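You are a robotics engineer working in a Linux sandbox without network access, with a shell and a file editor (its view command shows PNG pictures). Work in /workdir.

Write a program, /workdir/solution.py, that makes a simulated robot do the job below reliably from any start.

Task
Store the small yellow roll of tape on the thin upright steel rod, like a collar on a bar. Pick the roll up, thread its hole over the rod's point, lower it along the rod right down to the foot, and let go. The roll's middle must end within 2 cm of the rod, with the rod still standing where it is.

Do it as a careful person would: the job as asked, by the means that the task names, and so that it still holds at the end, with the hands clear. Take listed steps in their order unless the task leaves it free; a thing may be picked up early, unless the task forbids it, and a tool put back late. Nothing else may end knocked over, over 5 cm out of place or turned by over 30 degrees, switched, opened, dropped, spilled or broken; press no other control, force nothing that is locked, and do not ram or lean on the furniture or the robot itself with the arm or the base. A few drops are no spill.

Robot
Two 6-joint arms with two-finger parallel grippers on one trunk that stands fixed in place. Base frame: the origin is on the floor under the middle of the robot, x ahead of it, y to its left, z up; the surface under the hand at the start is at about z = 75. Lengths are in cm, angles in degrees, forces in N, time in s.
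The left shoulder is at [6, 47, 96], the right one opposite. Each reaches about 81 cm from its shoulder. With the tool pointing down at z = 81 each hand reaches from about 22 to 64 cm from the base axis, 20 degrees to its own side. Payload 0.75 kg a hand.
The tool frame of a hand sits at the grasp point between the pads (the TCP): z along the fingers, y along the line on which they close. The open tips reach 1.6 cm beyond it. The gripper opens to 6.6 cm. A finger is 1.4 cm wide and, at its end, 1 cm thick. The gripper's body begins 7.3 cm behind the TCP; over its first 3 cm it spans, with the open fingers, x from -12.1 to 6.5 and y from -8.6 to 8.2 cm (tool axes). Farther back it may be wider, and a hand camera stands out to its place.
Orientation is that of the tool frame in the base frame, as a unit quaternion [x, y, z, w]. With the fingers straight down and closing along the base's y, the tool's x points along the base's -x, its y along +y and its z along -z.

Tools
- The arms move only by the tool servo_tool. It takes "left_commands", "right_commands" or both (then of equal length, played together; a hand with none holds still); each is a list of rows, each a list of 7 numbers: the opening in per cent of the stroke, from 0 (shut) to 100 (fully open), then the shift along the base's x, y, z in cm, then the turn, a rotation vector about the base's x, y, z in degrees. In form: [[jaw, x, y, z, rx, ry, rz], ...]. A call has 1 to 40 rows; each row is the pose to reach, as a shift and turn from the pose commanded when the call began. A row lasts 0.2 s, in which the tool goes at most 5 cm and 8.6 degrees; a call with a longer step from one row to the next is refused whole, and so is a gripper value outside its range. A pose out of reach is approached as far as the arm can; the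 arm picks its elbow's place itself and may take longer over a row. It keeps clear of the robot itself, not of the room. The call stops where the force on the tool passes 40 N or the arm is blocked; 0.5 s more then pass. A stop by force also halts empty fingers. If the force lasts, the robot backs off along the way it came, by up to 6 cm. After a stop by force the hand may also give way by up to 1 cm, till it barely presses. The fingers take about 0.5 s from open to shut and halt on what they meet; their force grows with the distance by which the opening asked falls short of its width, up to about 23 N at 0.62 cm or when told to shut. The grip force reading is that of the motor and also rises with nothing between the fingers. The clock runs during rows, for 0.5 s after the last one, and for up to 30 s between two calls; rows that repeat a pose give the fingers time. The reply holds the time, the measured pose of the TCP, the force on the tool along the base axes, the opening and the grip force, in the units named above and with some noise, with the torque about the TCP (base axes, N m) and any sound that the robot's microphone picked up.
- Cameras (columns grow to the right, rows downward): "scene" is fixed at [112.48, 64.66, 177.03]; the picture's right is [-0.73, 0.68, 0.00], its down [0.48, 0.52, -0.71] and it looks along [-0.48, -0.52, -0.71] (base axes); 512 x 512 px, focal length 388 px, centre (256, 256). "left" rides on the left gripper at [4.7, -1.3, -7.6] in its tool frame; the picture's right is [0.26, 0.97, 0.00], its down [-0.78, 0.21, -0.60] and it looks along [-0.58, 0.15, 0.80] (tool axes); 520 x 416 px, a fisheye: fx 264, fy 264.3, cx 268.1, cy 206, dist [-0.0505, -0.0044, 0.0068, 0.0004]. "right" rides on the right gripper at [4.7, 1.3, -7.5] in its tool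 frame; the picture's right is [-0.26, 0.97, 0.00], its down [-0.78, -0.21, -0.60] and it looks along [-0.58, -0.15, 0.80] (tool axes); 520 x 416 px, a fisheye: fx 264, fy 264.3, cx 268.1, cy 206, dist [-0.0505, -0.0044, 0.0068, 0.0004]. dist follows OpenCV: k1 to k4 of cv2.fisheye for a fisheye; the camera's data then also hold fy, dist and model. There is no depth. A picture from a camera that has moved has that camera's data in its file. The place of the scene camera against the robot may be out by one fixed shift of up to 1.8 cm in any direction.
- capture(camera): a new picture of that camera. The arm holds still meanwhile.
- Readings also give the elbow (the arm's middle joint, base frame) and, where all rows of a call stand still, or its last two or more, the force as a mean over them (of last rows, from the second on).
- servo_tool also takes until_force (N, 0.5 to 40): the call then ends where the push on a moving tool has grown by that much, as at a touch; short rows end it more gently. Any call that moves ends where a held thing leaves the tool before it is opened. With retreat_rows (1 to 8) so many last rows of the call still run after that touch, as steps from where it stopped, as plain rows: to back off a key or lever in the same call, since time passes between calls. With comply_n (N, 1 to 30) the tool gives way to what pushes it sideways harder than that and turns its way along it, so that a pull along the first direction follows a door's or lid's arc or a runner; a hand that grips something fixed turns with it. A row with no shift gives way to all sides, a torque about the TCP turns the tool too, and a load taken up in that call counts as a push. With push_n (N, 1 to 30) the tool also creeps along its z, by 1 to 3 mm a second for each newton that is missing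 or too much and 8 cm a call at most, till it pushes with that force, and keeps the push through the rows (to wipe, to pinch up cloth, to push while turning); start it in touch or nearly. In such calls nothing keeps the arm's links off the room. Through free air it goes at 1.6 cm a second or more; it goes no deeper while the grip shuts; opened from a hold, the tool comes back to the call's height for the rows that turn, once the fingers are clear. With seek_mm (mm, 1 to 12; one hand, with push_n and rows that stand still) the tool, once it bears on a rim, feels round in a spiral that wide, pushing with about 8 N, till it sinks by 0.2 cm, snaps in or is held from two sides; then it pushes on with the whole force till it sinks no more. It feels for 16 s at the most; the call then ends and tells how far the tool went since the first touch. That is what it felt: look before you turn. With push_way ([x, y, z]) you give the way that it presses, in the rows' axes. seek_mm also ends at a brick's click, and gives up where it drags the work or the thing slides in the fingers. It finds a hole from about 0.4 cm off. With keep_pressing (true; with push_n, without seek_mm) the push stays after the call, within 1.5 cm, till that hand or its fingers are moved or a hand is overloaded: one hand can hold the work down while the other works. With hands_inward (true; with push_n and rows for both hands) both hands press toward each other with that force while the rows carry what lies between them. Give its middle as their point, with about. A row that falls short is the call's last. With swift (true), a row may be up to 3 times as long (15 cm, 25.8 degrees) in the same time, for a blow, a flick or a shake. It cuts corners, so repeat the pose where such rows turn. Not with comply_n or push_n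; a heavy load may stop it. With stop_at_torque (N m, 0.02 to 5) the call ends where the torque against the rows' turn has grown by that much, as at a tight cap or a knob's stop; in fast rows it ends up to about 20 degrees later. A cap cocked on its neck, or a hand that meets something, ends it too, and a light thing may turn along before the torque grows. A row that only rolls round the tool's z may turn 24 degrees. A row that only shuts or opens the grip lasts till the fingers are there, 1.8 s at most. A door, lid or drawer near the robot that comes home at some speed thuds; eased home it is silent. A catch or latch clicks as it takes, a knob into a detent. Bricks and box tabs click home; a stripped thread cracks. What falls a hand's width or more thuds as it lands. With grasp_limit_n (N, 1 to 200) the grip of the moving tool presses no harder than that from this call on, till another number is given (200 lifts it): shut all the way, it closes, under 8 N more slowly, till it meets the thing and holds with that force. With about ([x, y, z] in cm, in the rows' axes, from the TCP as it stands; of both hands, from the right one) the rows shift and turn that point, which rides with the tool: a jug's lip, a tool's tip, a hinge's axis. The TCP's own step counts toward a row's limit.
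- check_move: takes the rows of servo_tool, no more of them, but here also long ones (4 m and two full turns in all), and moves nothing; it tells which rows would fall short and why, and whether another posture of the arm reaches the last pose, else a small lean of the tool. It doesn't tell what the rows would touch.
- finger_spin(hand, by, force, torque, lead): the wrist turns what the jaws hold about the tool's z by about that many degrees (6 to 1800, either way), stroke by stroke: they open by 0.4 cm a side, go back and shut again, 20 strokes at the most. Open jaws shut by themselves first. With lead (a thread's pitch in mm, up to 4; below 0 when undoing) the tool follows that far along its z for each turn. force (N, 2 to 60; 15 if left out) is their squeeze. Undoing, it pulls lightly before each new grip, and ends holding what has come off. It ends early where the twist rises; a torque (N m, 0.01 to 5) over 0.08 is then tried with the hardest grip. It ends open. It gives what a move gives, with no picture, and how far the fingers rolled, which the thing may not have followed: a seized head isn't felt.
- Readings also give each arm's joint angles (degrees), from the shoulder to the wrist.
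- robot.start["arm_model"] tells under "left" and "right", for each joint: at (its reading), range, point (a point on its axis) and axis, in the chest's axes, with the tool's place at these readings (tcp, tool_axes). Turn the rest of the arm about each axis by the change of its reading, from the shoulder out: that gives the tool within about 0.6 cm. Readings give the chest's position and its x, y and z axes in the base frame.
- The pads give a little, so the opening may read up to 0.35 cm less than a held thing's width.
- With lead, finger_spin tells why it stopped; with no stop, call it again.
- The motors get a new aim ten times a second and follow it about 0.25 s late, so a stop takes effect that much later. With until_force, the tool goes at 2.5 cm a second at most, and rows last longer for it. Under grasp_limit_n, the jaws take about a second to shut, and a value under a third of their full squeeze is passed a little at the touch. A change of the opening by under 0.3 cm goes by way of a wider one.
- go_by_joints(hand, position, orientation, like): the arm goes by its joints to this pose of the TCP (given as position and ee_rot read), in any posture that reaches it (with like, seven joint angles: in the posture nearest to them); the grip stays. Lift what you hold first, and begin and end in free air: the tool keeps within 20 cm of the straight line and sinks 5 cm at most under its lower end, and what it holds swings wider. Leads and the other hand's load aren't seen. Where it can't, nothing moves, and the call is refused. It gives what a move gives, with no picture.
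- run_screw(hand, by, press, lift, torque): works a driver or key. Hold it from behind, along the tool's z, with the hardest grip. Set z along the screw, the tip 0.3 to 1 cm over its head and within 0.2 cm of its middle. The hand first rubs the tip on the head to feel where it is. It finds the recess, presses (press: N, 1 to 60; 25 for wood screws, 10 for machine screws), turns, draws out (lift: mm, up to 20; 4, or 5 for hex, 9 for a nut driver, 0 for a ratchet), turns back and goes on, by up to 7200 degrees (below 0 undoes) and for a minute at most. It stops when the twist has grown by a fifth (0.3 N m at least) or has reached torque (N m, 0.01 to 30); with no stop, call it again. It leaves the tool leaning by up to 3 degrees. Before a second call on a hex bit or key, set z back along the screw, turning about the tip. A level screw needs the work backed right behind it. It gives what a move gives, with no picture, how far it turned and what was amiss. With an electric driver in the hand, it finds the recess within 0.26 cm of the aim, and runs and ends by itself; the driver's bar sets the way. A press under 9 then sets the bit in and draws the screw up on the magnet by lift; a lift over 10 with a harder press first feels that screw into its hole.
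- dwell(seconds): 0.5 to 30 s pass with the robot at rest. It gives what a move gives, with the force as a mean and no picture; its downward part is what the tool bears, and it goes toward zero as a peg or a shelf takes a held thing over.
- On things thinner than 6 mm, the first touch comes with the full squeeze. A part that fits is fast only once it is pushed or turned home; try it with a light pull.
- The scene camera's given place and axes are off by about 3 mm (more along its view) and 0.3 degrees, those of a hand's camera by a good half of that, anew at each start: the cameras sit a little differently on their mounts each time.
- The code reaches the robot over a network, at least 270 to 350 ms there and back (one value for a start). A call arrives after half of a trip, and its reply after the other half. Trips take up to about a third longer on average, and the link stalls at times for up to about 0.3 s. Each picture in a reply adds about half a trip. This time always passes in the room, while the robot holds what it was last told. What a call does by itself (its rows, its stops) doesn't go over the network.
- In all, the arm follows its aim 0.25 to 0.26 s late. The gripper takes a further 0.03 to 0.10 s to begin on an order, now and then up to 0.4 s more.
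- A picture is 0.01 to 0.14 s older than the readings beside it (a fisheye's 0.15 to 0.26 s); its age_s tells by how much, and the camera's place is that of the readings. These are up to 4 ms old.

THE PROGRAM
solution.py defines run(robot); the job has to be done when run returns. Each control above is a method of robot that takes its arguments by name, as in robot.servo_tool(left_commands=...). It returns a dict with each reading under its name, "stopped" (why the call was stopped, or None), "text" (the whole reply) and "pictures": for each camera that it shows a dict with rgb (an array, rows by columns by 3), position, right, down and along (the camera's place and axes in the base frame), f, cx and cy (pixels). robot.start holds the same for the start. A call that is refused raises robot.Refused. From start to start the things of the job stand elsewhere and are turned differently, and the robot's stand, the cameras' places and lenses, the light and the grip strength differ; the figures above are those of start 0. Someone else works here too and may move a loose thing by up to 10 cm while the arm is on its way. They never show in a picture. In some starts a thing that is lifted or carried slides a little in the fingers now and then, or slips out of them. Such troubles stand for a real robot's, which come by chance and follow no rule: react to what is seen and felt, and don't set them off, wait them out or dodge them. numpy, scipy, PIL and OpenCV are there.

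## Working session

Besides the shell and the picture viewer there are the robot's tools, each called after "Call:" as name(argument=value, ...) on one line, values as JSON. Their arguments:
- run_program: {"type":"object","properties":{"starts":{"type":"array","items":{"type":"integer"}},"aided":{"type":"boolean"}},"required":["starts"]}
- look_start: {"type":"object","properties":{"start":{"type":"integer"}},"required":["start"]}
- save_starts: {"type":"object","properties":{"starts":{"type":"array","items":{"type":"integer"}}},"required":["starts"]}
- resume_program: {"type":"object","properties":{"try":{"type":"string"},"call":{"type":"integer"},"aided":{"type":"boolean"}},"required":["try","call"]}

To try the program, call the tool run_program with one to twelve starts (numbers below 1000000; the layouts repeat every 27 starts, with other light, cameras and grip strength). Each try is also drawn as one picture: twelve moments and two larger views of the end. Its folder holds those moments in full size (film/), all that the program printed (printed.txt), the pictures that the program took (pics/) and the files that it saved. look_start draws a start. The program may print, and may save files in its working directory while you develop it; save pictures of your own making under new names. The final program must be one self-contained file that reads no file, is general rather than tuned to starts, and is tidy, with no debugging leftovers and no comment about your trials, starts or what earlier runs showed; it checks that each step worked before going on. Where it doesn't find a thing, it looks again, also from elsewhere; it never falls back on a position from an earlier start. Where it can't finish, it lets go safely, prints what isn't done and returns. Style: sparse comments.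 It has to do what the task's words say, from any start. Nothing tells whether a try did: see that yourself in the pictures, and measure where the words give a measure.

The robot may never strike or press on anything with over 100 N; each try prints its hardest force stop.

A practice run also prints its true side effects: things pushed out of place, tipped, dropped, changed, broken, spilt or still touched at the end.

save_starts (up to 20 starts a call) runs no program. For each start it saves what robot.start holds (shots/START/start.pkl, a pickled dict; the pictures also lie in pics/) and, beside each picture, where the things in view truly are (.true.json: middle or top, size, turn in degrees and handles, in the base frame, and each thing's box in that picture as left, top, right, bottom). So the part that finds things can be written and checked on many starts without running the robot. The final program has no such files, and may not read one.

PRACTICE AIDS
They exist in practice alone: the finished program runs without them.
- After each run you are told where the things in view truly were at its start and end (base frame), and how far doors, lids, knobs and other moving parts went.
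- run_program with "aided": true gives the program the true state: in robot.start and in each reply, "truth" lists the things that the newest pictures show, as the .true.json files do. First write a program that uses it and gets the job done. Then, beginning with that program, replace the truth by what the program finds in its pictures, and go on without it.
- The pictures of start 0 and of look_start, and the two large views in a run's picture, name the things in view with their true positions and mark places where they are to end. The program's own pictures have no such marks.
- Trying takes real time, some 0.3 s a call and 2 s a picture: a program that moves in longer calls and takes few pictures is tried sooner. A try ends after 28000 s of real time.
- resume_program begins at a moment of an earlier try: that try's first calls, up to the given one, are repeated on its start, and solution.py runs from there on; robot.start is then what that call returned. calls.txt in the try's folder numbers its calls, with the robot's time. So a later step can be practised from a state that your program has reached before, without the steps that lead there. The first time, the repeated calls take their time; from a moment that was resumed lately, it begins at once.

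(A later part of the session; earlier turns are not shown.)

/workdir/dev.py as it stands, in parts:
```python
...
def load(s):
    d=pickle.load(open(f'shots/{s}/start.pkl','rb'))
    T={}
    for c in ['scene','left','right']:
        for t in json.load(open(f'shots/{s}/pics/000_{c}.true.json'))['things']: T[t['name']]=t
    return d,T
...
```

```bash
cd /workdir && cat runs/004_start9/debug.txt; echo; cat runs/004_start9/calls.txt | cut -c1-400; cat runs/004_start9/printed.txt
```

```text
  look left reg=True twist=[ 0.07 -1.76  0.38] shift=[-0.71 -0.9   0.42] fix=[-0.21  0.07  0.04] tcp=[43.75 30.19 98.8 ]
  look right reg=True twist=[1.38 2.23 2.06] shift=[-0.54 -1.5   0.52] fix=[-0.2  -0.01 -0.01] tcp=[ 27.79  -7.47 102.04]
  move left t=5.2 cmd=[ 28.08  39.7  103.58] sw=0 lean=33.2 roll=-0.3 lag=[ 0.1  -0.11  0.36] w=6.6 F=[7.8, -5.0, 6.6] q=[ 18. -46.   0. 137.   0.  56.   0.]
  move right t=8.0 cmd=[ 27.92 -39.7  103.48] sw=0 lean=37.2 roll=-0.2 lag=[0.08 0.32 0.93] w=6.58 F=[8.1, 5.2, 7.3] q=[ 18. -49.   0. 138.   2.  54.  -2.]
  look left reg=True twist=[-0.42 -1.81  0.5 ] shift=[-0.13  0.49  0.64] fix=[-0.21  0.07  0.05] tcp=[ 27.96  40.1  104.51]
  look right reg=True twist=[-0.86  2.29  2.71] shift=[-0.33  0.33 -0.38] fix=[-0.21 -0.01 -0.01] tcp=[ 27.63 -39.06 104.02]
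survey rod None [1.   0.05 0.37] roll [39.6   7.46 75.95] blue [56. -8.]
  move left t=15.8 cmd=[ 24.13  21.51 103.36] sw=0 lean=33.2 roll=-1.1 lag=[0.03 0.33 0.23] w=6.6 F=[-5.5, 8.4, -3.6] q=[ 53. -29.   0. 128.   2.  48.  -1.]
  look left reg=True twist=[-0.32 -2.    0.49] shift=[-0.3   0.19  0.48] fix=[-0.21  0.07  0.04] tcp=[ 23.79  22.03 104.04]
  move left t=19.6 cmd=[ 28.3   39.81 103.52] sw=0 lean=33.0 roll=-1.0 lag=[ 0.03 -0.01  0.44] w=6.6 F=[9.6, -5.0, 3.3] q=[ 17. -46.   0. 137.   1.  56.  -1.]
survey rod [63.02 14.  ] [1.   0.04 0.37 0.75] roll [39.6   7.47 75.95] blue [56. -8.]
plans [(0, np.float64(3.4), 2.2), (0, np.float64(4.7), np.float64(2.16)), (0, np.float64(11.2), np.float64(2.12)), (0, -inf, -inf)]
  move left t=26.3 cmd=[34.95 13.   97.52] sw=0 lean=33.0 roll=-1.0 lag=[-0.07  0.6   0.26] w=6.6 F=[-7.4, 9.8, -0.9] q=[ 49.  -1.   0. 113.   1.  35.  -0.]
  look left reg=True twist=[-0.16 -1.97  0.62] shift=[-0.39  0.19  0.49] fix=[-0.21  0.07  0.04] tcp=[34.43 13.79 98.27]
  move left t=30.4 cmd=[35.06 13.01 84.28] sw=0 lean=50.0 roll=-0.8 lag=[ 0.02 -0.02  0.94] w=6.6 F=[1.5, -1.8, 7.0] q=[ 49.  15.   0. 133.  -4. -19.   4.]
  look left reg=True twist=[ 0.64 -2.03  0.77] shift=[-0.8   0.2   0.58] fix=[-0.21  0.07  0.04] tcp=[34.25 13.26 85.77]
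  roll Roll(centre=array([39.63,  7.58, 76.1 ]), axis=array([0., 0., 1.]), quality=np.float64(1.0))
station 0 miss -0.23 -0.44 0.85
  move left t=34.0 cmd=[37.1  11.27 78.44] sw=0 lean=50.0 roll=-0.2 lag=[-0.24  0.44  0.12] w=6.6 F=[-5.5, 5.6, 7.4] q=[ 48.  30.   0. 128.  -2. -27.   2.]
  look left reg=True twist=[ 0.62 -1.95  0.55] shift=[-0.89  0.22  0.6 ] fix=[-0.21  0.07  0.04] tcp=[35.93 11.94 79.15]
  roll Roll(centre=array([39.58,  7.59, 76.07]), axis=array([0., 0., 1.]), quality=np.float64(1.0))
station 1 miss -0.52 0.03 -0.75
  move left t=36.8 cmd=[38.84  9.18 77.59] sw=0 lean=50.1 roll=-0.0 lag=[-0.27  0.45  0.28] w=6.6 F=[-7.4, 7.8, 6.2] q=[ 48.  33.   0. 122.  -2. -26.   2.]
  look left reg=False twist=[ 0.62 -1.95  0.55] shift=[-0.89  0.22  0.6 ] fix=[-0.21  0.07  0.04] tcp=[37.62  9.86 78.43]
  roll Roll(centre=array([39.59,  7.61, 76.07]), axis=array([0., 0., 1.]), quality=np.float64(0.9895833333333334))
station 2 miss -0.03 -0.04 0.14
  move left t=39.0 cmd=[39.79  8.12 76.6 ] sw=0 lean=50.1 roll=-0.0 lag=[-0.25  0.42  0.22] w=6.6 F=[-6.7, 8.7, 6.6] q=[ 49.  36.   0. 118.  -2. -24.   2.]
  look left reg=False twist=[ 0.62 -1.95  0.55] shift=[-0.89  0.22  0.6 ] fix=[-0.21  0.07  0.04] tcp=[38.61  8.77 77.41]
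  roll Roll(centre=array([39.61,  7.61, 76.07]), axis=array([0., 0., 1.]), quality=np.float64(0.9583333333333334))
station 3 miss 0.03 -0.02 -0.04
  move left t=41.1 cmd=[40.43  7.39 76.09] sw=0 lean=50.1 roll=-0.0 lag=[-0.27  0.39  0.27] w=6.6 F=[-7.1, 8.8, 5.6] q=[ 49.  38.   0. 115.  -2. -24.   2.]
  look left reg=False twist=[ 0.62 -1.95  0.55] shift=[-0.89  0.22  0.6 ] fix=[-0.21  0.07  0.04] tcp=[39.23  7.99 76.95]
  roll Roll(centre=array([39.6 ,  7.59, 76.1 ]), axis=array([0., 0., 1.]), quality=np.float64(0.9166666666666666))
station 4 miss 0.02 -0.03 0.03
  jaw 0 6.08
  move left t=45.8 cmd=[40.43  7.39 80.09] sw=0 lean=50.1 roll=-0.0 lag=[-0.36  0.51 -1.42] w=6.08 F=[5.9, -8.5, -12.5] q=[ 49.  34.   0. 116.  -2. -18.   2.]
  look left reg=True twist=[ 0.44 -2.    0.61] shift=[-0.87  0.14  0.59] fix=[-0.21  0.07  0.04] tcp=[39.15  8.09 79.24]
  hold [0.33 0.01 0.94] 52.2 0.96
  move left t=48.9 cmd=[40.43  7.39 98.  ] sw=0 lean=50.1 roll=-0.0 lag=[-0.27  0.19 -9.32] w=6.08 F=[2.6, 1.8, -9.2] q=[ 49.  19.   0. 114. -13.  -1.  13.]
  look left reg=True twist=[ 0.61 -2.    0.71] shift=[-0.53  0.26  0.61] fix=[-0.21  0.07  0.04] tcp=[39.57  7.85 89.32]
  hold [0.34 0.01 0.93] 52.2 0.97
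  move left t=51.6 cmd=[58.69 22.36 97.39] sw=0 lean=33.0 roll=0.2 lag=[-18.11 -14.41  -8.62] w=6.08 F=[2.8, -1.3, -8.3] q=[ 48.  19.   0. 114. -14.  -1.  14.]
  look left reg=True twist=[ 0.75 -1.93  0.65] shift=[-0.52  0.25  0.68] fix=[-0.21  0.07  0.04] tcp=[40.    8.23 89.43]
  hold [0.34 0.01 0.93] 52.2 0.97
rod [61.11 13.97] [0.9 0.9]
  move left t=56.0 cmd=[61.18 14.   95.31] sw=0 lean=50.3 roll=-0.0 lag=[-17.76 -14.09  -7.01] w=6.08 F=[-7.2, 10.1, 6.0] q=[ 52.  32.   0. 104.   4. -21. -10.]
  move left t=61.9 cmd=[78.94 28.08 99.81] sw=0 lean=50.3 roll=-0.0 lag=[-17.89 -14.42  -7.1 ] w=6.08 F=[-13.4, 8.4, 2.0] q=[ 30.  33.   0.  91. -24. -11.  15.]
  look left reg=True twist=[ 0.93 -1.94  0.53] shift=[-0.84 -0.07  0.61] fix=[-0.21  0.07  0.04] tcp=[60.16 13.62 93.32]
  hold [0.33 0.   0.94] 52.1 0.92
hover 3.0 [-0.44 -0.64 -0.16] [61.06 13.98] [ 0.9   0.9  -0.03]
  move left t=69.1 cmd=[44.41 18.39 97.39] sw=0 lean=33.1 roll=0.9 lag=[-17.62 -14.07  -8.1 ] w=6.08 F=[6.1, -13.0, -7.0] q=[ 66.  12.   0. 125.  44.  -6. -40.]
  move left t=70.9 cmd=[44.41 18.39 84.18] sw=0 lean=50.1 roll=0.2 lag=[-17.5  -14.44  -1.53] w=6.08 F=[1.3, -2.6, 6.6] q=[ 68.  26.   0. 130.  15. -36. -12.]
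  look left reg=True twist=[ 0.02 -2.19  0.4 ] shift=[-0.77  0.21  0.61] fix=[-0.21  0.07  0.04] tcp=[26.06  4.21 83.24]
  move left t=73.0 cmd=[61.92 32.51 79.73] sw=0 lean=50.0 roll=-0.4 lag=[-35.   -28.56   2.85] w=6.08 F=[1.9, -1.2, 7.1] q=[ 68.  27.   0. 130.  15. -37. -12.]
  look left reg=True twist=[ 0.1  -2.11  0.39] shift=[-0.78  0.25  0.66] fix=[-0.21  0.07  0.04] tcp=[26.05  4.24 83.17]
  hold [0.32 0.02 0.96] 52.2 0.94
lower 77.95 [-17.54 -14.32   4.5 ]
  move left t=75.5 cmd=[79.41 46.59 73.34] sw=0 lean=50.1 roll=-0.3 lag=[-52.54 -42.61   9.17] w=6.08 F=[1.8, -0.3, 5.8] q=[ 68.  27.   0. 130.  15. -37. -12.]
  look left reg=True twist=[ 0.12 -2.12  0.41] shift=[-0.8   0.27  0.66] fix=[-0.21  0.07  0.04] tcp=[26.01  4.3  83.13]
  hold [0.32 0.02 0.95] 52.2 0.93
lower 75.95 [-17.58 -14.26   6.45]
  move left t=78.1 cmd=[79.41 46.59 66.8 ] sw=0 lean=50.1 roll=-0.3 lag=[-52.56 -42.58  15.67] w=6.08 F=[1.1, -0.1, 5.1] q=[ 68.  27.   0. 130.  15. -37. -12.]
  move left t=79.2 cmd=[79.41 46.59 60.25] sw=0 lean=50.1 roll=-0.3 lag=[-52.55 -42.55  22.2 ] w=6.08 F=[1.7, -1.3, 4.2] q=[ 68.  27.   0. 130.  15. -37. -12.]
  move left t=80.2 cmd=[79.41 46.59 53.72] sw=0 lean=50.1 roll=-0.3 lag=[-52.56 -42.53  28.71] w=6.08 F=[1.4, -0.2, 3.7] q=[ 68.  27.   0. 130.  15. -37. -12.]
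  jaw 100 6.61
  move left t=84.6 cmd=[78.91 47.46 57.22] sw=0 lean=50.1 roll=-0.3 lag=[-52.48 -42.4   27.6 ] w=6.61 F=[4.8, -9.5, -11.4] q=[ 68.  21.   0. 132.  19. -32. -15.]
  move left t=86.6 cmd=[75.93 52.66 64.22] sw=0 lean=50.1 roll=-0.3 lag=[-52.33 -42.54  28.1 ] w=6.61 F=[3.7, -9.7, -7.2] q=[ 73.  -0.   0. 142.  45. -26. -36.]
  move left t=90.1 cmd=[75.93 52.66 98.  ] sw=0 lean=50.1 roll=-0.3 lag=[-52.45 -42.64  28.83] w=6.61 F=[-2.1, 9.7, -11.1] q=[  73.  -18.    0.   88.  158.  -54. -161.]
  move left t=92.9 cmd=[ 28.8   39.73 103.34] sw=0 lean=32.9 roll=-0.2 lag=[-39.16 -39.27  26.88] w=6.61 F=[12.4, 15.6, -19.1] q=[ 125.   20.    0.   29.  138.  -92. -134.]
  move right t=94.2 cmd=[ 28.33 -40.33 104.38] sw=0 lean=37.3 roll=-3.8 lag=[-0.2   0.04  0.4 ] w=6.58 F=[-5.3, 0.7, -10.5] q=[ 15. -49.   0. 138.   2.  54.  -6.]
  look left reg=True twist=[-1.94  1.16  0.09] shift=[-0.37  1.31 -0.56] fix=[-0.21  0.07  0.04] tcp=[-10.8    1.8  129.68]
  look right reg=True twist=[-1.05  2.24  2.66] shift=[-0.37  0.36 -0.38] fix=[-0.2  -0.01 -0.01] tcp=[ 27.75 -39.94 104.51]
survey rod None [1.   0.   0.31] roll [28.97  3.03 75.95] blue [56. -8.]
  move left t=100.9 cmd=[ 24.37  20.69 104.56] sw=0 lean=36.2 roll=-2.8 lag=[-34.79 -20.24  25.71] w=6.61 F=[7.4, 9.7, -10.9] q=[ 125.   20.    0.   29.  138.  -92. -134.]
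  look left reg=True twist=[-1.95  1.17  0.05] shift=[-0.34  1.28 -0.52] fix=[-0.21  0.07  0.04] tcp=[-10.81   1.77 129.73]
  move left t=104.2 cmd=[ 28.34  38.72 104.52] sw=0 lean=36.2 roll=-2.7 lag=[-37.49 -28.54  25.12] w=6.61 F=[-10.0, -14.2, 11.0] q=[ 136.    7.    0.   51.  124. -104. -114.]
survey rod None [1.   0.   0.31 0.  ] roll [28.96  3.03 75.95] blue [56. -8.]
  move right t=110.4 cmd=[ 24.37 -22.36 104.38] sw=0 lean=37.3 roll=-4.0 lag=[ 0.02 -0.25  0.13] w=6.58 F=[-5.7, -9.8, -5.8] q=[ 52. -33.   0. 130.   3.  46.  -7.]
  look right reg=True twist=[-1.41  1.96  2.91] shift=[-0.04 -0.38 -0.15] fix=[-0.2  -0.01 -0.01] tcp=[ 24.3  -22.92 104.43]
  move right t=114.3 cmd=[ 28.04 -39.62 104.15] sw=0 lean=37.0 roll=-4.7 lag=[0.27 0.2  0.68] w=6.58 F=[10.2, 3.6, 3.9] q=[ 17. -48.   0. 137.   3.  54.  -8.]
survey rod [62.94 13.84] [1.   0.   0.31 0.   0.88] roll [28.89  2.99 75.95] blue [56. -8.]
plans [(-35, np.float64(3.0), 1.62), (35, np.float64(3.2), 1.62), (0, np.float64(11.0), np.float64(2.12)), (0, -inf, -inf)]
  move left t=121.2 cmd=[29.35  9.28 98.52] sw=-35 lean=36.2 roll=-2.7 lag=[-37.24 -15.47  28.1 ] w=6.61 F=[3.8, 14.2, -10.9] q=[ 106.   14.    0.   47.  175.  -66. -167.]
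  look left reg=True twist=[-1.    2.15  0.15] shift=[-0.43  1.22 -0.5 ] fix=[-0.21  0.07  0.04] tcp=[ -8.42  -4.97 126.14]
  move left t=125.0 cmd=[29.57  9.33 85.27] sw=-35 lean=54.2 roll=-0.9 lag=[-37.19 -16.06  26.87] w=6.61 F=[-6.5, -15.8, 1.8] q=[ 107.    3.    0.  100.  140.  -10. -134.]
  look left reg=False twist=[-1.    2.15  0.15] shift=[-0.43  1.22 -0.5 ] fix=[-0.21  0.06  0.04] tcp=[ -8.1   -5.48 111.59]
  roll Roll(centre=array([27.39,  1.49, 75.95]), axis=array([0., 0., 1.]), quality=0.0)
  move left t=128.0 cmd=[29.57  9.33 98.  ] sw=-35 lean=54.2 roll=-0.9 lag=[-37.19 -15.87  27.35] w=6.61 F=[3.0, 9.2, -9.7] q=[ 106.    2.    0.   76.  168.  -32. -164.]
  move left t=130.4 cmd=[ 28.43  38.78 104.5 ] sw=0 lean=37.2 roll=-1.5 lag=[-36.81 -23.95  26.6 ] w=6.61 F=[11.3, 4.9, -14.1] q=[ 144.   -3.    0.   63.  117. -104. -111.]
  move right t=131.6 cmd=[ 28.04 -39.62 104.15] sw=0 lean=37.0 roll=-4.7 lag=[0.1  0.01 0.46] w=6.58 F=[5.0, 3.2, -0.3] q=[ 16. -48.   0. 138.   3.  54.  -8.]
  look left reg=True twist=[-2.18  0.32 -0.06] shift=[-0.1   1.27 -0.18] fix=[-0.21  0.06  0.03] tcp=[ -8.6   16.1  130.96]
  look right reg=True twist=[-1.15  2.15  2.66] shift=[-0.35  0.32 -0.36] fix=[-0.2  -0.01 -0.01] tcp=[ 27.74 -39.27 104.29]
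survey rod [62.98 13.99] [1.   0.86 0.02] roll [28.91  2.99 75.95] blue [56. -8.]
plans [(-35, np.float64(3.0), 1.62), (35, np.float64(3.2), 1.62), (0, np.float64(11.2), np.float64(2.12)), (0, -inf, -inf)]
  move left t=139.7 cmd=[29.12  9.29 98.18] sw=-35 lean=35.4 roll=-3.0 lag=[-37.32 -12.06  28.62] w=6.61 F=[3.4, 14.5, -10.1] q=[ 108.    2.    0.   65.  175.  -54. -168.]
  look left reg=False twist=[-2.18  0.32 -0.06] shift=[-0.1   1.27 -0.18] fix=[-0.21  0.06  0.03] tcp=[ -8.37  -1.48 126.58]
  move left t=143.9 cmd=[29.12  9.29 84.95] sw=-35 lean=52.3 roll=-1.6 lag=[-37.31 -12.54  28.38] w=6.61 F=[-5.3, -12.7, 0.3] q=[ 108.   -4.    0.  108.  107.   -6. -102.]
  look left reg=False twist=[-2.18  0.32 -0.06] shift=[-0.1   1.27 -0.18] fix=[-0.21  0.06  0.03] tcp=[ -8.42  -1.88 113.08]
  roll Roll(centre=array([27.41,  1.49, 75.95]), axis=array([0., 0., 1.]), quality=0.0)
  move left t=147.0 cmd=[29.12  9.29 98.  ] sw=-35 lean=52.3 roll=-1.6 lag=[-37.48 -12.43  28.06] w=6.61 F=[2.1, 3.3, -9.0] q=[ 108.   -5.    0.   85.  168.  -27. -164.]
  move left t=149.4 cmd=[ 28.1   38.73 104.18] sw=0 lean=35.4 roll=-3.0 lag=[-36.99 -20.95  27.7 ] w=6.61 F=[11.5, 2.4, -13.7] q=[ 150.   -8.    0.   70.  112. -104. -109.]
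  move right t=150.7 cmd=[ 28.35 -40.32 104.36] sw=0 lean=37.2 roll=-4.1 lag=[-0.07  0.1   0.29] w=6.58 F=[2.3, -1.6, -4.6] q=[ 15. -49.   0. 138.   2.  54.  -6.]
  look left reg=True twist=[-2.19  0.27 -0.1 ] shift=[ 0.03  1.08 -0.12] fix=[-0.21  0.06  0.03] tcp=[ -8.97  18.9  131.79]
  look right reg=True twist=[-1.07  2.27  2.67] shift=[-0.32  0.31 -0.36] fix=[-0.2  -0.01 -0.02] tcp=[ 27.93 -39.87 104.37]
survey rod [62.95 13.96] [1.   0.85 0.25] roll [28.92  2.96 75.95] blue [56. -8.]
plans [(-35, np.float64(3.0), 1.62), (35, np.float64(3.2), 1.62), (0, np.float64(11.1), np.float64(2.12)), (0, -inf, -inf)]
  move left t=158.8 cmd=[29.    9.45 98.12] sw=-35 lean=35.3 roll=-3.0 lag=[-37.44  -8.71  29.49] w=6.61 F=[2.9, 11.6, -10.5] q=[ 109.   -7.    0.   77.  175.  -47. -170.]
  look left reg=False twist=[-2.19  0.27 -0.1 ] shift=[ 0.03  1.08 -0.12] fix=[-0.21  0.06  0.03] tcp=[ -8.48   1.85 127.45]
  move left t=162.9 cmd=[29.    9.45 84.89] sw=-35 lean=52.3 roll=-1.6 lag=[-37.55  -9.18  30.6 ] w=6.61 F=[-3.9, -10.9, 1.5] q=[109. -11.   0. 114.  81.  -5. -78.]
  look left reg=False twist=[-2.19  0.27 -0.1 ] shift=[ 0.03  1.08 -0.12] fix=[-0.21  0.06  0.03] tcp=[ -8.6    1.43 115.3 ]
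  roll Roll(centre=array([27.42,  1.46, 75.95]), axis=array([0., 0., 1.]), quality=0.0)
  move left t=166.1 cmd=[29.    9.45 98.  ] sw=-35 lean=52.3 roll=-1.6 lag=[-37.55  -8.99  30.8 ] w=6.61 F=[1.5, 7.5, -10.2] q=[ 109.  -11.    0.   89.  169.  -25. -168.]
  move left t=168.5 cmd=[ 27.97  38.92 104.12] sw=0 lean=35.3 roll=-3.0 lag=[-37.48 -18.96  29.64] w=6.61 F=[10.5, -0.4, -12.0] q=[ 156.  -10.    0.   71.  108. -104. -113.]
  move right t=169.8 cmd=[ 28.32 -40.31 104.36] sw=0 lean=37.3 roll=-4.0 lag=[0.02 0.07 0.54] w=6.58 F=[2.6, 2.9, 1.5] q=[ 15. -49.   0. 138.   2.  54.  -6.]
  look left reg=True twist=[-2.13  0.34 -0.18] shift=[ 0.16  1.09 -0.16] fix=[-0.21  0.06  0.03] tcp=[ -9.45  21.07 133.62]
  look right reg=True twist=[-1.04  2.25  2.66] shift=[-0.37  0.35 -0.38] fix=[-0.2  -0.01 -0.01] tcp=[ 27.95 -39.89 104.53]
survey rod [63.01 13.99] [1.   0.96 0.31] roll [28.96  3.03 75.95] blue [56. -8.]
plans [(-35, np.float64(3.0), 1.62), (35, np.float64(3.3), 1.62), (0, np.float64(11.2), np.float64(2.12)), (0, -inf, -inf)]
  move left t=176.9 cmd=[28.93  9.51 98.16] sw=-35 lean=35.4 roll=-2.8 lag=[-37.81  -5.1   31.82] w=6.61 F=[1.8, 10.3, -9.1] q=[ 111.  -13.    0.   81.  175.  -46. -171.]
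  look left reg=False twist=[-2.13  0.34 -0.18] shift=[ 0.16  1.09 -0.16] fix=[-0.21  0.06  0.03] tcp=[ -8.76   5.53 129.78]
  move left t=180.5 cmd=[28.93  9.51 84.93] sw=-35 lean=52.4 roll=-1.5 lag=[-37.95  -5.92  33.57] w=6.61 F=[-4.8, -11.5, 3.0] q=[ 111.  -18.    0.  116.  123.   -5. -122.]
  look left reg=False twist=[-2.13  0.34 -0.18] shift=[ 0.16  1.09 -0.16] fix=[-0.21  0.06  0.03] tcp=[ -8.92   4.73 118.29]
  roll Roll(centre=array([27.46,  1.53, 75.95]), axis=array([0., 0., 1.]), quality=0.0)
  move left t=183.6 cmd=[28.93  9.51 98.  ] sw=-35 lean=52.4 roll=-1.5 lag=[-37.85  -4.92  33.92] w=6.61 F=[3.7, 9.3, -12.1] q=[ 111.  -18.    0.   90.  170.  -27. -170.]
  move left t=185.9 cmd=[ 27.84  38.91 104.16] sw=0 lean=35.4 roll=-2.8 lag=[-37.87 -16.38  32.  ] w=6.61 F=[10.0, 0.1, -13.4] q=[ 163.  -13.    0.   71.  104. -104. -117.]
  move right t=187.1 cmd=[ 28.37 -40.35 104.38] sw=0 lean=37.3 roll=-4.0 lag=[-0.05  0.08  0.52] w=6.58 F=[3.8, 3.3, 1.4] q=[ 15. -49.   0. 138.   2.  54.  -7.]
  look left reg=True twist=[-2.15  0.36 -0.02] shift=[-0.05  1.01 -0.49] fix=[-0.21  0.06  0.03] tcp=[-10.27  23.54 135.69]
  look right reg=True twist=[-1.03  2.26  2.66] shift=[-0.35  0.37 -0.37] fix=[-0.2  -0.01 -0.02] tcp=[ 27.94 -39.9  104.53]
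survey rod [62.98 13.92] [1.   0.43 0.32] roll [28.92  2.97 75.95] blue [56. -8.]
plans [(-35, np.float64(3.0), 1.62), (35, np.float64(3.2), 1.62), (0, np.float64(11.1), np.float64(2.12)), (0, -inf, -inf)]
  move left t=195.4 cmd=[29.08  9.52 98.49] sw=-35 lean=35.4 roll=-3.0 lag=[-38.51  -1.49  34.45] w=6.61 F=[1.5, 9.2, -10.8] q=[ 113.  -18.    0.   82.  175.  -46. -172.]
  look left reg=False twist=[-2.15  0.36 -0.02] shift=[-0.05  1.01 -0.49] fix=[-0.21  0.06  0.03] tcp=[ -9.52   9.06 132.41]
  move left t=199.2 cmd=[29.08  9.52 85.26] sw=-35 lean=52.4 roll=-1.6 lag=[-38.39  -2.12  35.62] w=6.61 F=[-4.3, -11.5, 3.8] q=[ 113.  -25.    0.  120.  115.   -4. -117.]
  look left reg=False twist=[-2.15  0.36 -0.02] shift=[-0.05  1.01 -0.49] fix=[-0.21  0.06  0.03] tcp=[ -9.4    8.46 120.33]
  roll Roll(centre=array([27.42,  1.47, 75.95]), axis=array([0., 0., 1.]), quality=0.0)
  move left t=202.7 cmd=[29.08  9.52 98.  ] sw=-35 lean=52.4 roll=-1.6 lag=[-38.37  -1.6   36.18] w=6.61 F=[3.2, 7.4, -12.3] q=[ 113.  -23.    0.   93.  172.  -25. -174.]
  move left t=205.0 cmd=[ 28.05  38.99 104.49] sw=0 lean=35.4 roll=-3.0 lag=[-38.09 -14.01  33.67] w=6.61 F=[7.6, -0.8, -12.2] q=[ 171.  -17.    0.   73.   98. -104. -121.]
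  move right t=206.2 cmd=[ 28.35 -40.37 104.37] sw=0 lean=37.3 roll=-4.0 lag=[-0.07  0.06  0.52] w=6.58 F=[2.8, 1.6, 0.2] q=[ 15. -49.   0. 138.   2.  54.  -7.]
  look left reg=True twist=[-2.11  0.02  0.13] shift=[-0.36  1.35 -1.51] fix=[-0.21  0.06  0.03] tcp=[-10.46  26.38 136.66]
  look right reg=True twist=[-1.05  2.26  2.65] shift=[-0.34  0.35 -0.36] fix=[-0.21 -0.02 -0.03] tcp=[ 27.88 -39.93 104.54]
survey rod None [1.  0.  0.3] roll [28.97  3.05 75.95] blue [56. -8.]
  move left t=214.1 cmd=[ 24.36  20.65 105.51] sw=0 lean=35.1 roll=-3.1 lag=[-37.92 -13.81  33.48] w=6.61 F=[4.4, 10.1, -13.8] q=[ 122.   -8.    0.   62.  162.  -53. -163.]
  look left reg=False twist=[-2.11  0.02  0.13] shift=[-0.36  1.35 -1.51] fix=[-0.21  0.06  0.03] tcp=[-13.95   8.2  137.46]
  move left t=217.7 cmd=[ 28.36  38.65 105.51] sw=0 lean=35.1 roll=-3.1 lag=[-37.91 -13.77  33.95] w=6.61 F=[8.2, -2.1, -13.1] q=[ 170.  -16.    0.   69.   98. -104. -124.]
survey rod None [1.  0.  0.3] roll [28.92  2.99 75.95] blue [56. -8.]
  move right t=222.4 cmd=[ 24.34 -22.35 104.36] sw=0 lean=37.3 roll=-4.0 lag=[-0.12 -0.47  0.33] w=6.58 F=[-6.0, -9.7, -5.3] q=[ 52. -33.   0. 130.   3.  46.  -7.]
  look right reg=True twist=[-1.38  1.88  2.97] shift=[-0.05 -0.4  -0.15] fix=[-0.21 -0.01 -0.02] tcp=[ 24.13 -23.15 104.57]
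  move right t=226.0 cmd=[ 28.05 -39.6  104.15] sw=0 lean=36.9 roll=-4.8 lag=[0.25 0.16 0.59] w=6.58 F=[8.7, 5.0, 3.7] q=[ 17. -48.   0. 138.   3.  54.  -8.]
survey rod [62.67 13.57] [0.94 0.   0.31 0.84] roll [28.91  2.97 75.95] blue [56. -8.]
plans [(-35, np.float64(3.0), 1.62), (35, np.float64(3.2), 1.62), (0, np.float64(10.8), np.float64(2.12)), (0, -inf, -inf)]
  move left t=231.7 cmd=[29.36  9.18 99.51] sw=-35 lean=35.1 roll=-3.1 lag=[-38.8    2.43  37.46] w=6.61 F=[0.5, 4.8, -4.7] q=[ 116.  -23.    0.   80.  175.  -47. -174.]
  look left reg=False twist=[-2.11  0.02  0.13] shift=[-0.36  1.35 -1.51] fix=[-0.21  0.06  0.03] tcp=[ -9.89  12.96 135.35]
  move left t=235.1 cmd=[29.36  9.18 86.28] sw=-35 lean=52.0 roll=-1.8 lag=[-38.52   1.64  37.96] w=6.61 F=[-4.6, -9.2, 7.4] q=[ 113.  -32.    0.  121.  157.   -2. -160.]
  look left reg=False twist=[-2.11  0.02  0.13] shift=[-0.36  1.35 -1.51] fix=[-0.21  0.06  0.03] tcp=[ -9.57  12.23 122.66]
  roll Roll(centre=array([27.41,  1.47, 75.95]), axis=array([0., 0., 1.]), quality=0.0)
  move left t=238.0 cmd=[29.36  9.18 98.  ] sw=-35 lean=52.0 roll=-1.8 lag=[-38.55   2.17  38.44] w=6.61 F=[3.2, 6.2, -11.9] q=[ 115.  -28.    0.   96.  170.  -23. -174.]
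  move left t=240.1 cmd=[ 28.36  38.65 105.51] sw=0 lean=35.1 roll=-3.1 lag=[-38.32 -12.8   34.71] w=6.61 F=[7.4, -2.9, -11.8] q=[ 175.  -22.    0.   77.   95.  -98. -125.]
  move right t=241.4 cmd=[ 28.05 -39.6  104.15] sw=0 lean=36.9 roll=-4.8 lag=[0.09 0.13 0.47] w=6.58 F=[3.8, 1.5, -0.2] q=[ 17. -48.   0. 138.   3.  54.  -8.]
  look left reg=False twist=[-2.11  0.02  0.13] shift=[-0.36  1.35 -1.51] fix=[-0.21  0.06  0.03] tcp=[-10.38  27.28 138.7 ]
  look right reg=True twist=[-1.15  2.18  2.66] shift=[-0.33  0.32 -0.35] fix=[-0.21 -0.02 -0.03] tcp=[ 27.77 -39.15 104.29]
survey rod None [ 1.   -0.01] roll [28.97  3.05 75.95] blue [55.6 -8.4]
  move left t=247.9 cmd=[ 24.36  20.65 105.51] sw=0 lean=35.1 roll=-3.1 lag=[-38.28 -12.59  34.49] w=6.61 F=[3.1, 9.7, -12.5] q=[ 119.  -13.    0.   70.  175.  -43. -175.]
  look left reg=False twist=[-2.11  0.02  0.13] shift=[-0.36  1.35 -1.51] fix=[-0.21  0.06  0.03] tcp=[-14.35   9.47 138.45]
  move left t=251.6 cmd=[ 28.36  38.65 105.51] sw=0 lean=35.1 roll=-3.1 lag=[-38.07 -12.75  34.96] w=6.61 F=[8.0, -3.5, -11.6] q=[ 175.  -22.    0.   77.   94.  -98. -126.]
survey rod None [ 1.   -0.01] roll [28.92  2.99 75.95] blue [55.6 -8.4]
  move right t=255.2 cmd=[ 24.33 -22.32 104.35] sw=0 lean=37.2 roll=-4.1 lag=[-0.25 -0.45  0.42] w=6.58 F=[-5.4, -9.5, -5.9] q=[ 52. -33.   0. 130.   2.  47.  -6.]
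  look right reg=True twist=[-1.36  1.9   2.96] shift=[-0.04 -0.39 -0.14] fix=[-0.2  -0.01 -0.02] tcp=[ 23.97 -23.03 104.69]
  move right t=259.2 cmd=[ 28.04 -39.61 104.14] sw=0 lean=37.0 roll=-4.7 lag=[-0.14 -0.01  0.78] w=6.58 F=[10.8, 3.8, 5.2] q=[ 16. -49.   0. 138.   3.  55.  -8.]
survey rod [63.06 13.99] [ 1.   -0.03  0.83] roll [28.91  2.98 75.95] blue [56. -8.]
plans [(-35, np.float64(3.0), 1.62), (35, np.float64(3.2), 1.62), (0, np.float64(11.2), np.float64(2.12)), (0, -inf, -inf)]
  move left t=264.4 cmd=[29.36  9.19 99.51] sw=-35 lean=35.1 roll=-3.1 lag=[-38.7    5.92  38.6 ] w=6.61 F=[-0.2, 3.6, 3.0] q=[ 118.  -30.    0.   87.  174.  -41. -175.]
  look left reg=False twist=[-2.11  0.02  0.13] shift=[-0.36  1.35 -1.51] fix=[-0.21  0.06  0.03] tcp=[ -9.76  16.51 136.53]
  move left t=268.8 cmd=[29.36  9.19 86.28] sw=-35 lean=52.0 roll=-1.8 lag=[-39.1    5.23  40.66] w=6.61 F=[-4.8, -7.7, 6.8] q=[ 117.  -38.    0.  123.  124.   -3. -130.]
  look left reg=False twist=[-2.11  0.02  0.13] shift=[-0.36  1.35 -1.51] fix=[-0.21  0.06  0.03] tcp=[-10.14  15.82 125.37]
  roll Roll(centre=array([27.41,  1.48, 75.95]), axis=array([0., 0., 1.]), quality=0.0)
  move left t=271.9 cmd=[29.36  9.19 98.  ] sw=-35 lean=52.0 roll=-1.8 lag=[-39.06   5.81  40.81] w=6.61 F=[4.1, 5.0, -12.3] q=[ 119.  -33.    0.   97.  168.  -22. -175.]
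  move left t=273.7 cmd=[ 28.36  38.65 105.51] sw=0 lean=35.1 roll=-3.1 lag=[-38.41 -12.91  36.07] w=6.61 F=[6.7, -2.3, -11.0] q=[ 175.  -29.    0.   85.   96.  -84. -129.]
  move right t=274.9 cmd=[ 28.04 -39.61 104.14] sw=0 lean=37.0 roll=-4.7 lag=[-0.27 -0.13  0.62] w=6.58 F=[5.9, 2.0, 0.6] q=[ 16. -49.   0. 138.   3.  55.  -8.]

1 5.2 s servo_tool
2 8.0 s servo_tool
3 8.3 s capture
4 8.9 s capture
5 10.0 s capture
6 15.8 s servo_tool
7 16.1 s capture
8 17.1 s capture
9 19.6 s servo_tool
10 26.3 s servo_tool
11 26.7 s capture
12 27.7 s capture
13 30.4 s servo_tool
14 30.7 s capture
15 34.0 s servo_tool
16 34.3 s capture
17 36.8 s servo_tool
18 37.1 s capture
19 39.0 s servo_tool
20 39.3 s capture
21 41.1 s servo_tool
22 41.5 s capture
23 43.8 s servo_tool
24 45.8 s servo_tool
25 46.1 s capture
26 48.9 s servo_tool
27 49.2 s capture
28 51.6 s servo_tool
29 51.9 s capture
30 53.5 s capture
31 56.0 s servo_tool
32 61.9 s servo_tool
33 62.2 s capture
34 69.1 s servo_tool
35 70.9 s servo_tool
36 71.3 s capture
37 73.0 s servo_tool
38 73.3 s capture
39 75.5 s servo_tool
40 75.9 s capture
41 78.1 s servo_tool
42 79.2 s servo_tool
43 80.2 s servo_tool
44 82.6 s servo_tool
45 84.6 s servo_tool
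46 86.6 s servo_tool
47 90.1 s servo_tool
48 92.9 s servo_tool
49 94.2 s servo_tool
50 94.6 s capture
51 95.2 s capture
52 96.2 s capture
53 100.9 s servo_tool
54 101.2 s capture
55 102.3 s capture
56 104.2 s servo_tool
57 110.4 s servo_tool
58 110.8 s capture
59 111.8 s capture
60 114.3 s servo_tool
61 121.2 s servo_tool
62 121.6 s capture
63 122.5 s capture
64 125.0 s servo_tool
65 125.3 s capture
66 128.0 s servo_tool
67 130.4 s servo_tool
68 131.6 s servo_tool
69 131.9 s capture
70 132.5 s capture
71 133.6 s capture
72 139.7 s servo_tool
73 139.9 s capture
74 141.3 s capture
75 143.9 s servo_tool
76 144.2 s capture
77 147.0 s servo_tool
78 149.4 s servo_tool
79 150.7 s servo_tool
80 151.1 s capture
81 151.5 s capture
82 152.4 s capture
83 158.8 s servo_tool
84 159.1 s capture
85 160.0 s capture
86 162.9 s servo_tool
87 163.3 s capture
88 166.1 s servo_tool
89 168.5 s servo_tool
90 169.8 s servo_tool
91 170.1 s capture
92 170.6 s capture
93 171.7 s capture
94 176.9 s servo_tool
95 177.2 s capture
96 178.0 s capture
97 180.5 s servo_tool
98 180.8 s capture
99 183.6 s servo_tool
100 185.9 s servo_tool
101 187.1 s servo_tool
102 187.6 s capture
103 188.1 s capture
104 189.1 s capture
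105 195.4 s servo_tool
106 195.7 s capture
107 196.6 s capture
108 199.2 s servo_tool
109 199.7 s capture
110 202.7 s servo_tool
111 205.0 s servo_tool
112 206.2 s servo_tool
113 206.5 s capture
114 207.1 s capture
115 208.1 s capture
116 214.1 s servo_tool
117 214.4 s capture
118 215.3 s capture
119 217.7 s servo_tool
120 222.4 s servo_tool
121 222.7 s capture
122 223.6 s capture
123 226.0 s servo_tool
124 231.7 s servo_tool
125 232.0 s capture
126 232.9 s capture
127 235.1 s servo_tool
128 235.4 s capture
129 238.0 s servo_tool
130 240.1 s servo_tool
131 241.4 s servo_tool
132 241.8 s capture
133 242.2 s capture
134 243.1 s capture
135 247.9 s servo_tool
136 248.2 s capture
137 249.1 s capture
138 251.6 s servo_tool
139 255.2 s servo_tool
140 255.6 s capture
141 256.8 s capture
142 259.2 s servo_tool
143 264.4 s servo_tool
144 264.8 s capture
145 265.9 s capture
146 268.8 s servo_tool
147 269.1 s capture
148 271.9 s servo_tool
149 273.7 s servo_tool
150 274.9 s servo_tool
trying again: the rod isn't under the roll
trying again: the roll isn't lying where it was
trying again: the roll isn't lying where it was
trying again: the roll isn't lying where it was
trying again: the roll isn't lying where it was
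trying again: the roll isn't lying where it was
trying again: the roll isn't lying where it was
trying again: the roll isn't lying where it was
not done, the roll isn't on the rod: too many tries
```

```bash
cd /workdir && cp solution.py sol_v1.py && cat > solution.py <<'EOF'
import numpy as np
def run(robot):
    print(robot.start["arm_model"] if "arm_model" in robot.start else None)
    rows = [[0, 0, 0, 3.0 * k, 0, 0, 0] for k in range(1, 7)]
    r = robot.check_move(left_commands=rows)
    print("CHECK", {k: v for k, v in r.items() if k != "pictures"})
    r = robot.servo_tool(left_commands=rows + rows[-1:])
    print("MOVE", r["text"], r.keys())
    rows = [[0, 0, 0, 0.5 * k, 0, 0, 0] for k in range(1, 17)]
    r = robot.check_move(left_commands=rows)
    print("CHECK", r["text"])
    r = robot.servo_tool(left_commands=rows + rows[-1:])
    print("MOVE", r["text"])
EOF
```

```text
(no output)
```

Call:
resume_program(try="004_start9", call=25)

```text
start 9: the program ran to its end; ended at 49 s after 4 calls; force stops 0; side effects: insulating tape is still touched; picture: runs/005_start9/film.png
truly, at the start (base frame, cm): insulating tape middle [39.8, 7.0, 75.9], turned 6.0 degrees; welding table top top [65.0, 0.0, 75.0], turned -90.0 degrees; thin pointed rod middle [63.2, 13.6, 81.9], turned -90.0 degrees; masking tape middle [56.0, -8.7, 76.2], turned -90.0 degrees
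truly, at the end (base frame, cm): insulating tape middle [40.0, 7.0, 89.2], turned 6.0 degrees; welding table top top [65.0, 0.0, 75.0], turned -90.0 degrees; masking tape middle [56.0, -8.7, 76.2], turned -90.0 degrees; thin pointed rod middle [63.2, 13.6, 81.9], turned -90.0 degrees
ition: [40.22, 7.58, 88.77]
left_ee_rot: [0.378, 0.831, -0.171, 0.371]
left_ft_force: [2.5, -1.6, -9.0]
left_torque: [-0.11, -0.1, -0.04]
left_gripper_width: 6.04
left_gripper_force: 32.9
left_joint angles: [49.0, 18.8, 0.0, 114.0, -11.9, -1.0, 12.0]
left_elbow: [15.91, 35.41, 122.36]
left hand out of reach, approached as far as the arm can: row 4 (row 4: the arm can't take that pose from this posture; short by 1.4 cm and 0.0 degrees)
right_position: [27.94, -39.4, 104.31]
right_ee_rot: [-0.155, 0.935, 0.059, 0.313]
right_ft_force: [3.1, 0.9, 0.7]
right_torque: [-0.02, 0.02, -0.01]
right_gripper_width: 6.58
right_gripper_force: 0.1
right_joint angles: [18.0, -49.3, 0.0, 139.0, 1.6, 53.3, -1.3]
right_elbow: [-11.75, -52.8, 120.31]
left joints allow a turn about the tool's z of: [280.0, -210.0]
chest position: [0.0, 0.0, 96.0]
chest axes: [[1.0, 0.0, 0.0], [0.0, 1.0, 0.0], [0.0, 0.0, 1.0]] dict_keys(['stopped', 'text', 't', 'left_position', 'left_ee_rot', 'left_ft_force', 'left_torque', 'left_gripper_width', 'left_gripper_force', 'left_joint angles', 'left_elbow', 'left hand out of reach, approached as far as the arm can', 'right_position', 'right_ee_rot', 'right_ft_force', 'right_torque', 'right_gripper_width', 'right_gripper_force', 'right_joint angles', 'right_elbow', "left joints allow a turn about the tool's z of", 'chest position', 'chest axes', 'pictures'])
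CHECK left hand would fall short: row 2, 3, 4, 5, 6, 7 (row 2: the arm can't take that pose from this posture; short by 0.5 cm and 0.0 degrees; another posture of the arm reaches the last pose)
MOVE t: 49.1
left_position: [40.17, 7.6, 89.52]
left_ee_rot: [0.378, 0.83, -0.171, 0.373]
left_ft_force: [4.7, -3.2, -9.7]
left_torque: [-0.36, -0.16, -0.04]
left_gripper_width: 6.04
left_gripper_force: 32.8
left_joint angles: [49.1, 17.8, 0.0, 114.0, -12.4, -0.3, 12.4]
left_elbow: [15.81, 35.68, 122.84]
left hand out of reach, approached as far as the arm can: row 2 (row 2: the arm can't take that pose from this posture; short by 0.5 cm and 0.0 degrees)
right_position: [27.94, -39.4, 104.31]
right_ee_rot: [-0.155, 0.935, 0.059, 0.313]
right_ft_force: [3.2, 2.0, 0.3]
right_torque: [-0.05, 0.06, -0.07]
right_gripper_width: 6.58
right_gripper_force: 0.2
right_joint angles: [18.0, -49.3, 0.0, 139.0, 1.6, 53.3, -1.3]
right_elbow: [-11.75, -52.8, 120.31]
left joints allow a turn about the tool's z of: [350.0, -190.0]
chest position: [0.0, 0.0, 96.0]
chest axes: [[1.0, 0.0, 0.0], [0.0, 1.0, 0.0], [0.0, 0.0, 1.0]]
```

```bash
cd /workdir && cat runs/005_start9/printed.txt | head -30 | cut -c1-2500; python -c "
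import pickle
s=pickle.load(open('shots/0/start.pkl','rb'))
print(s.keys())
import pprint
pprint.pprint(s['arm_model'],width=200)
"
```

```text
{'left': {'at': [22.43, 12.62, 0.0, 88.17, 0.04, 79.83, 22.34], 'range': [[-175.0, 175.0], [-104.0, 70.0], [0.0, 0.0], [2.0, 178.0], [-175.0, 175.0], [-105.0, 126.0], [-175.0, 175.0]], 'point': [[6.0, 47.0, -4.81], [6.0, 47.0, 0.0], [6.0, 47.0, 0.0], [17.43, 42.28, 27.97], [35.59, 34.79, 24.23], [44.67, 31.04, 22.36], [44.56, 31.08, 11.89]], 'axis': [[0.0, 0.0, -1.0], [0.3815, 0.9244, 0.0], [0.0, 0.0, 0.0], [0.3815, 0.9244, 0.0], [-0.908, 0.3748, 0.1872], [0.3814, 0.9244, -0.0007], [0.0102, -0.0035, 0.9999]], 'slides': [False, False, False, False, False, False, False], 'tcp': [44.47, 31.11, 2.39], 'tool_axes': [[-1.0, 0.0005, 0.0094], [0.0005, 1.0, 0.0034], [-0.0094, 0.0035, -1.0]]}, 'right': {'at': [61.4, 22.36, 0.0, 67.62, 0.1, 90.58, 61.25], 'range': [[-175.0, 175.0], [-104.0, 70.0], [0.0, 0.0], [2.0, 178.0], [-175.0, 175.0], [-105.0, 126.0], [-175.0, 175.0]], 'point': [[6.0, -47.0, -4.8], [6.0, -47.0, 0.0], [6.0, -47.0, 0.0], [14.1, -32.14, 25.48], [23.67, -14.58, 25.48], [28.46, -5.8, 25.49], [28.39, -5.89, 15.01]], 'axis': [[0.0, 0.0, 1.0], [-0.878, 0.4787, 0.0], [0.0, 0.0, 0.0], [-0.878, 0.4787, 0.0], [0.4787, 0.878, 0.0003], [-0.878, 0.4787, 0.0017], [-0.0062, -0.0078, -1.0]], 'slides': [False, False, False, False, False, False, False], 'tcp': [28.34, -5.96, 5.51], 'tool_axes': [[-1.0, -0.0018, 0.0054], [-0.0019, 1.0, -0.0078], [-0.0054, -0.0078, -1.0]]}}
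CHECK {'stopped': None, 'text': "left hand would fall short: row 4, 5, 6 (row 4: the arm can't take that pose from this posture; short by 1.4 cm and 0.0 degrees; another posture of the arm reaches the last pose)", 'left hand would fall short': "row 4, 5, 6 (row 4: the arm can't take that pose from this posture; short by 1.4 cm and 0.0 degrees; another posture of the arm reaches the last pose)"}
MOVE t: 47.5
left_position: [40.22, 7.58, 88.77]
left_ee_rot: [0.378, 0.831, -0.171, 0.371]
left_ft_force: [2.5, -1.6, -9.0]
left_torque: [-0.11, -0.1, -0.04]
left_gripper_width: 6.04
left_gripper_force: 32.9
left_joint angles: [49.0, 18.8, 0.0, 114.0, -11.9, -1.0, 12.0]
left_elbow: [15.91, 35.41, 122.36]
left hand out of reach, approached as far as the arm can: row 4 (row 4: the arm can't take that pose from this posture; short by 1.4 cm and 0.0 degrees)
right_position: [27.94, -39.4, 104.31]
right_ee_rot: [-0.155, 0.935, 0.059, 0.313]
right_ft_force: [3.1, 0.9, 0.7]
right_torque: [-0.02, 0.02, -0.01]
right_gripper_width: 6.58
right_gripper_force: 0.1
right_joint angles: [18.0, -49.3, 0.0, 139.0, 1.6, 53.3, -1.3]
right_elbow: [-11.75, -52.8, 120.31]
left joints allow a turn about the tool's z of: [280.0, -210.0]
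chest position: [0.0, 0.0, 96.0]
chest axes: [[1.0, 0.0, 0.0], [0.0, 1.0, 0.0], [0.0, 0.0, 1.0]] dict_keys(['stopped', 'text', 't', 'left_position', 'left_ee_rot', 'left_ft_force', 'left_torque', 'left_gripper_width', 'left_gripper_force', 'left_joint angles', 'left_elbow', 'left hand out of reach, approached as far as the arm can', 'right_position', 'right_ee_rot', 'right_ft_force', 'right_torque', 'right_gripper_width', 'right_gripper_force', 'right_joint angles', 'right_elbow', "left joints allow a turn about the tool's z of", 'chest position', 'chest axes', 'pictures'])
CHECK left hand would fall short: row 2, 3, 4, 5, 6, 7 (row 2: the arm can't take that pose from this posture; short by 0.5 cm and 0.0 degrees; another posture of the arm reaches the last pose)
MOVE t: 49.1
left_position: [40.17, 7.6, 89.52]
left_ee_rot: [0.378, 0.83, -0.171, 0.373]
left_ft_force: [4.7, -3.2, -9.7]
left_torque: [-0.36, -0.16, -0.04]
left_gripper_width: 6.04
dict_keys(['stopped', 'text', 't', 'left_position', 'left_ee_rot', 'left_ft_force', 'left_torque', 'left_gripper_width', 'left_gripper_force', 'left_joint angles', 'left_elbow', 'right_position', 'right_ee_rot', 'right_ft_force', 'right_torque', 'right_gripper_width', 'right_gripper_force', 'right_joint angles', 'right_elbow', 'chest position', 'chest axes', 'pictures', 'arm_model'])
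{'left': {'at': [52.78, 21.06, 0.0, 65.38, 0.01, 94.37, 52.74],
          'axis': [[0.0, 0.0, -1.0], [0.7963, 0.6049, 0.0], [0.0, 0.0, 0.0], [0.7963, 0.6049, 0.0], [-0.6038, 0.7947, -0.0621], [0.7963, 0.6049, -0.0001], [0.0086, -0.0111, 0.9999]],
          'point': [[6.0, 47.0, -4.8], [6.0, 47.0, 0.0], [6.0, 47.0, 0.0], [15.88, 33.99, 25.86], [27.96, 18.1, 27.1], [33.99, 10.15, 27.72], [33.9, 10.27, 17.25]],
          'range': [[-175.0, 175.0], [-104.0, 70.0], [0.0, 0.0], [2.0, 178.0], [-175.0, 175.0], [-105.0, 126.0], [-175.0, 175.0]],
          'slides': [False, False, False, False, False, False, False],
          'tcp': [33.83, 10.37, 7.75],
          'tool_axes': [[-1.0, -0.0002, 0.0078], [-0.0001, 0.9999, 0.0111], [-0.0078, 0.0111, -0.9999]]},
 'right': {'at': [40.37, 6.8, 0.0, 90.68, -0.02, 83.17, 40.23],
           'axis': [[0.0, 0.0, 1.0], [-0.6477, 0.7619, 0.0], [0.0, 0.0, 0.0], [-0.6477, 0.7619, 0.0], [0.7554, 0.6422, -0.1302], [-0.6477, 0.7619, -0.0004], [-0.0085, -0.0077, -0.9999]],
           'point': [[6.0, -47.0, -4.81], [6.0, -47.0, 0.0], [6.0, -47.0, 0.0], [13.21, -40.87, 29.08], [28.32, -28.03, 26.48], [35.87, -21.6, 25.18], [35.79, -21.69, 14.7]],
           'range': [[-175.0, 175.0], [-104.0, 70.0], [0.0, 0.0], [2.0, 178.0], [-175.0, 175.0], [-105.0, 126.0], [-175.0, 175.0]],
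           'slides': [False, False, False, False, False, False, False],
           'tcp': [35.71, -21.76, 5.21],
           'tool_axes': [[-1.0, -0.0016, 0.0077], [-0.0017, 1.0, -0.0077], [-0.0077, -0.0077, -0.9999]]}}
```

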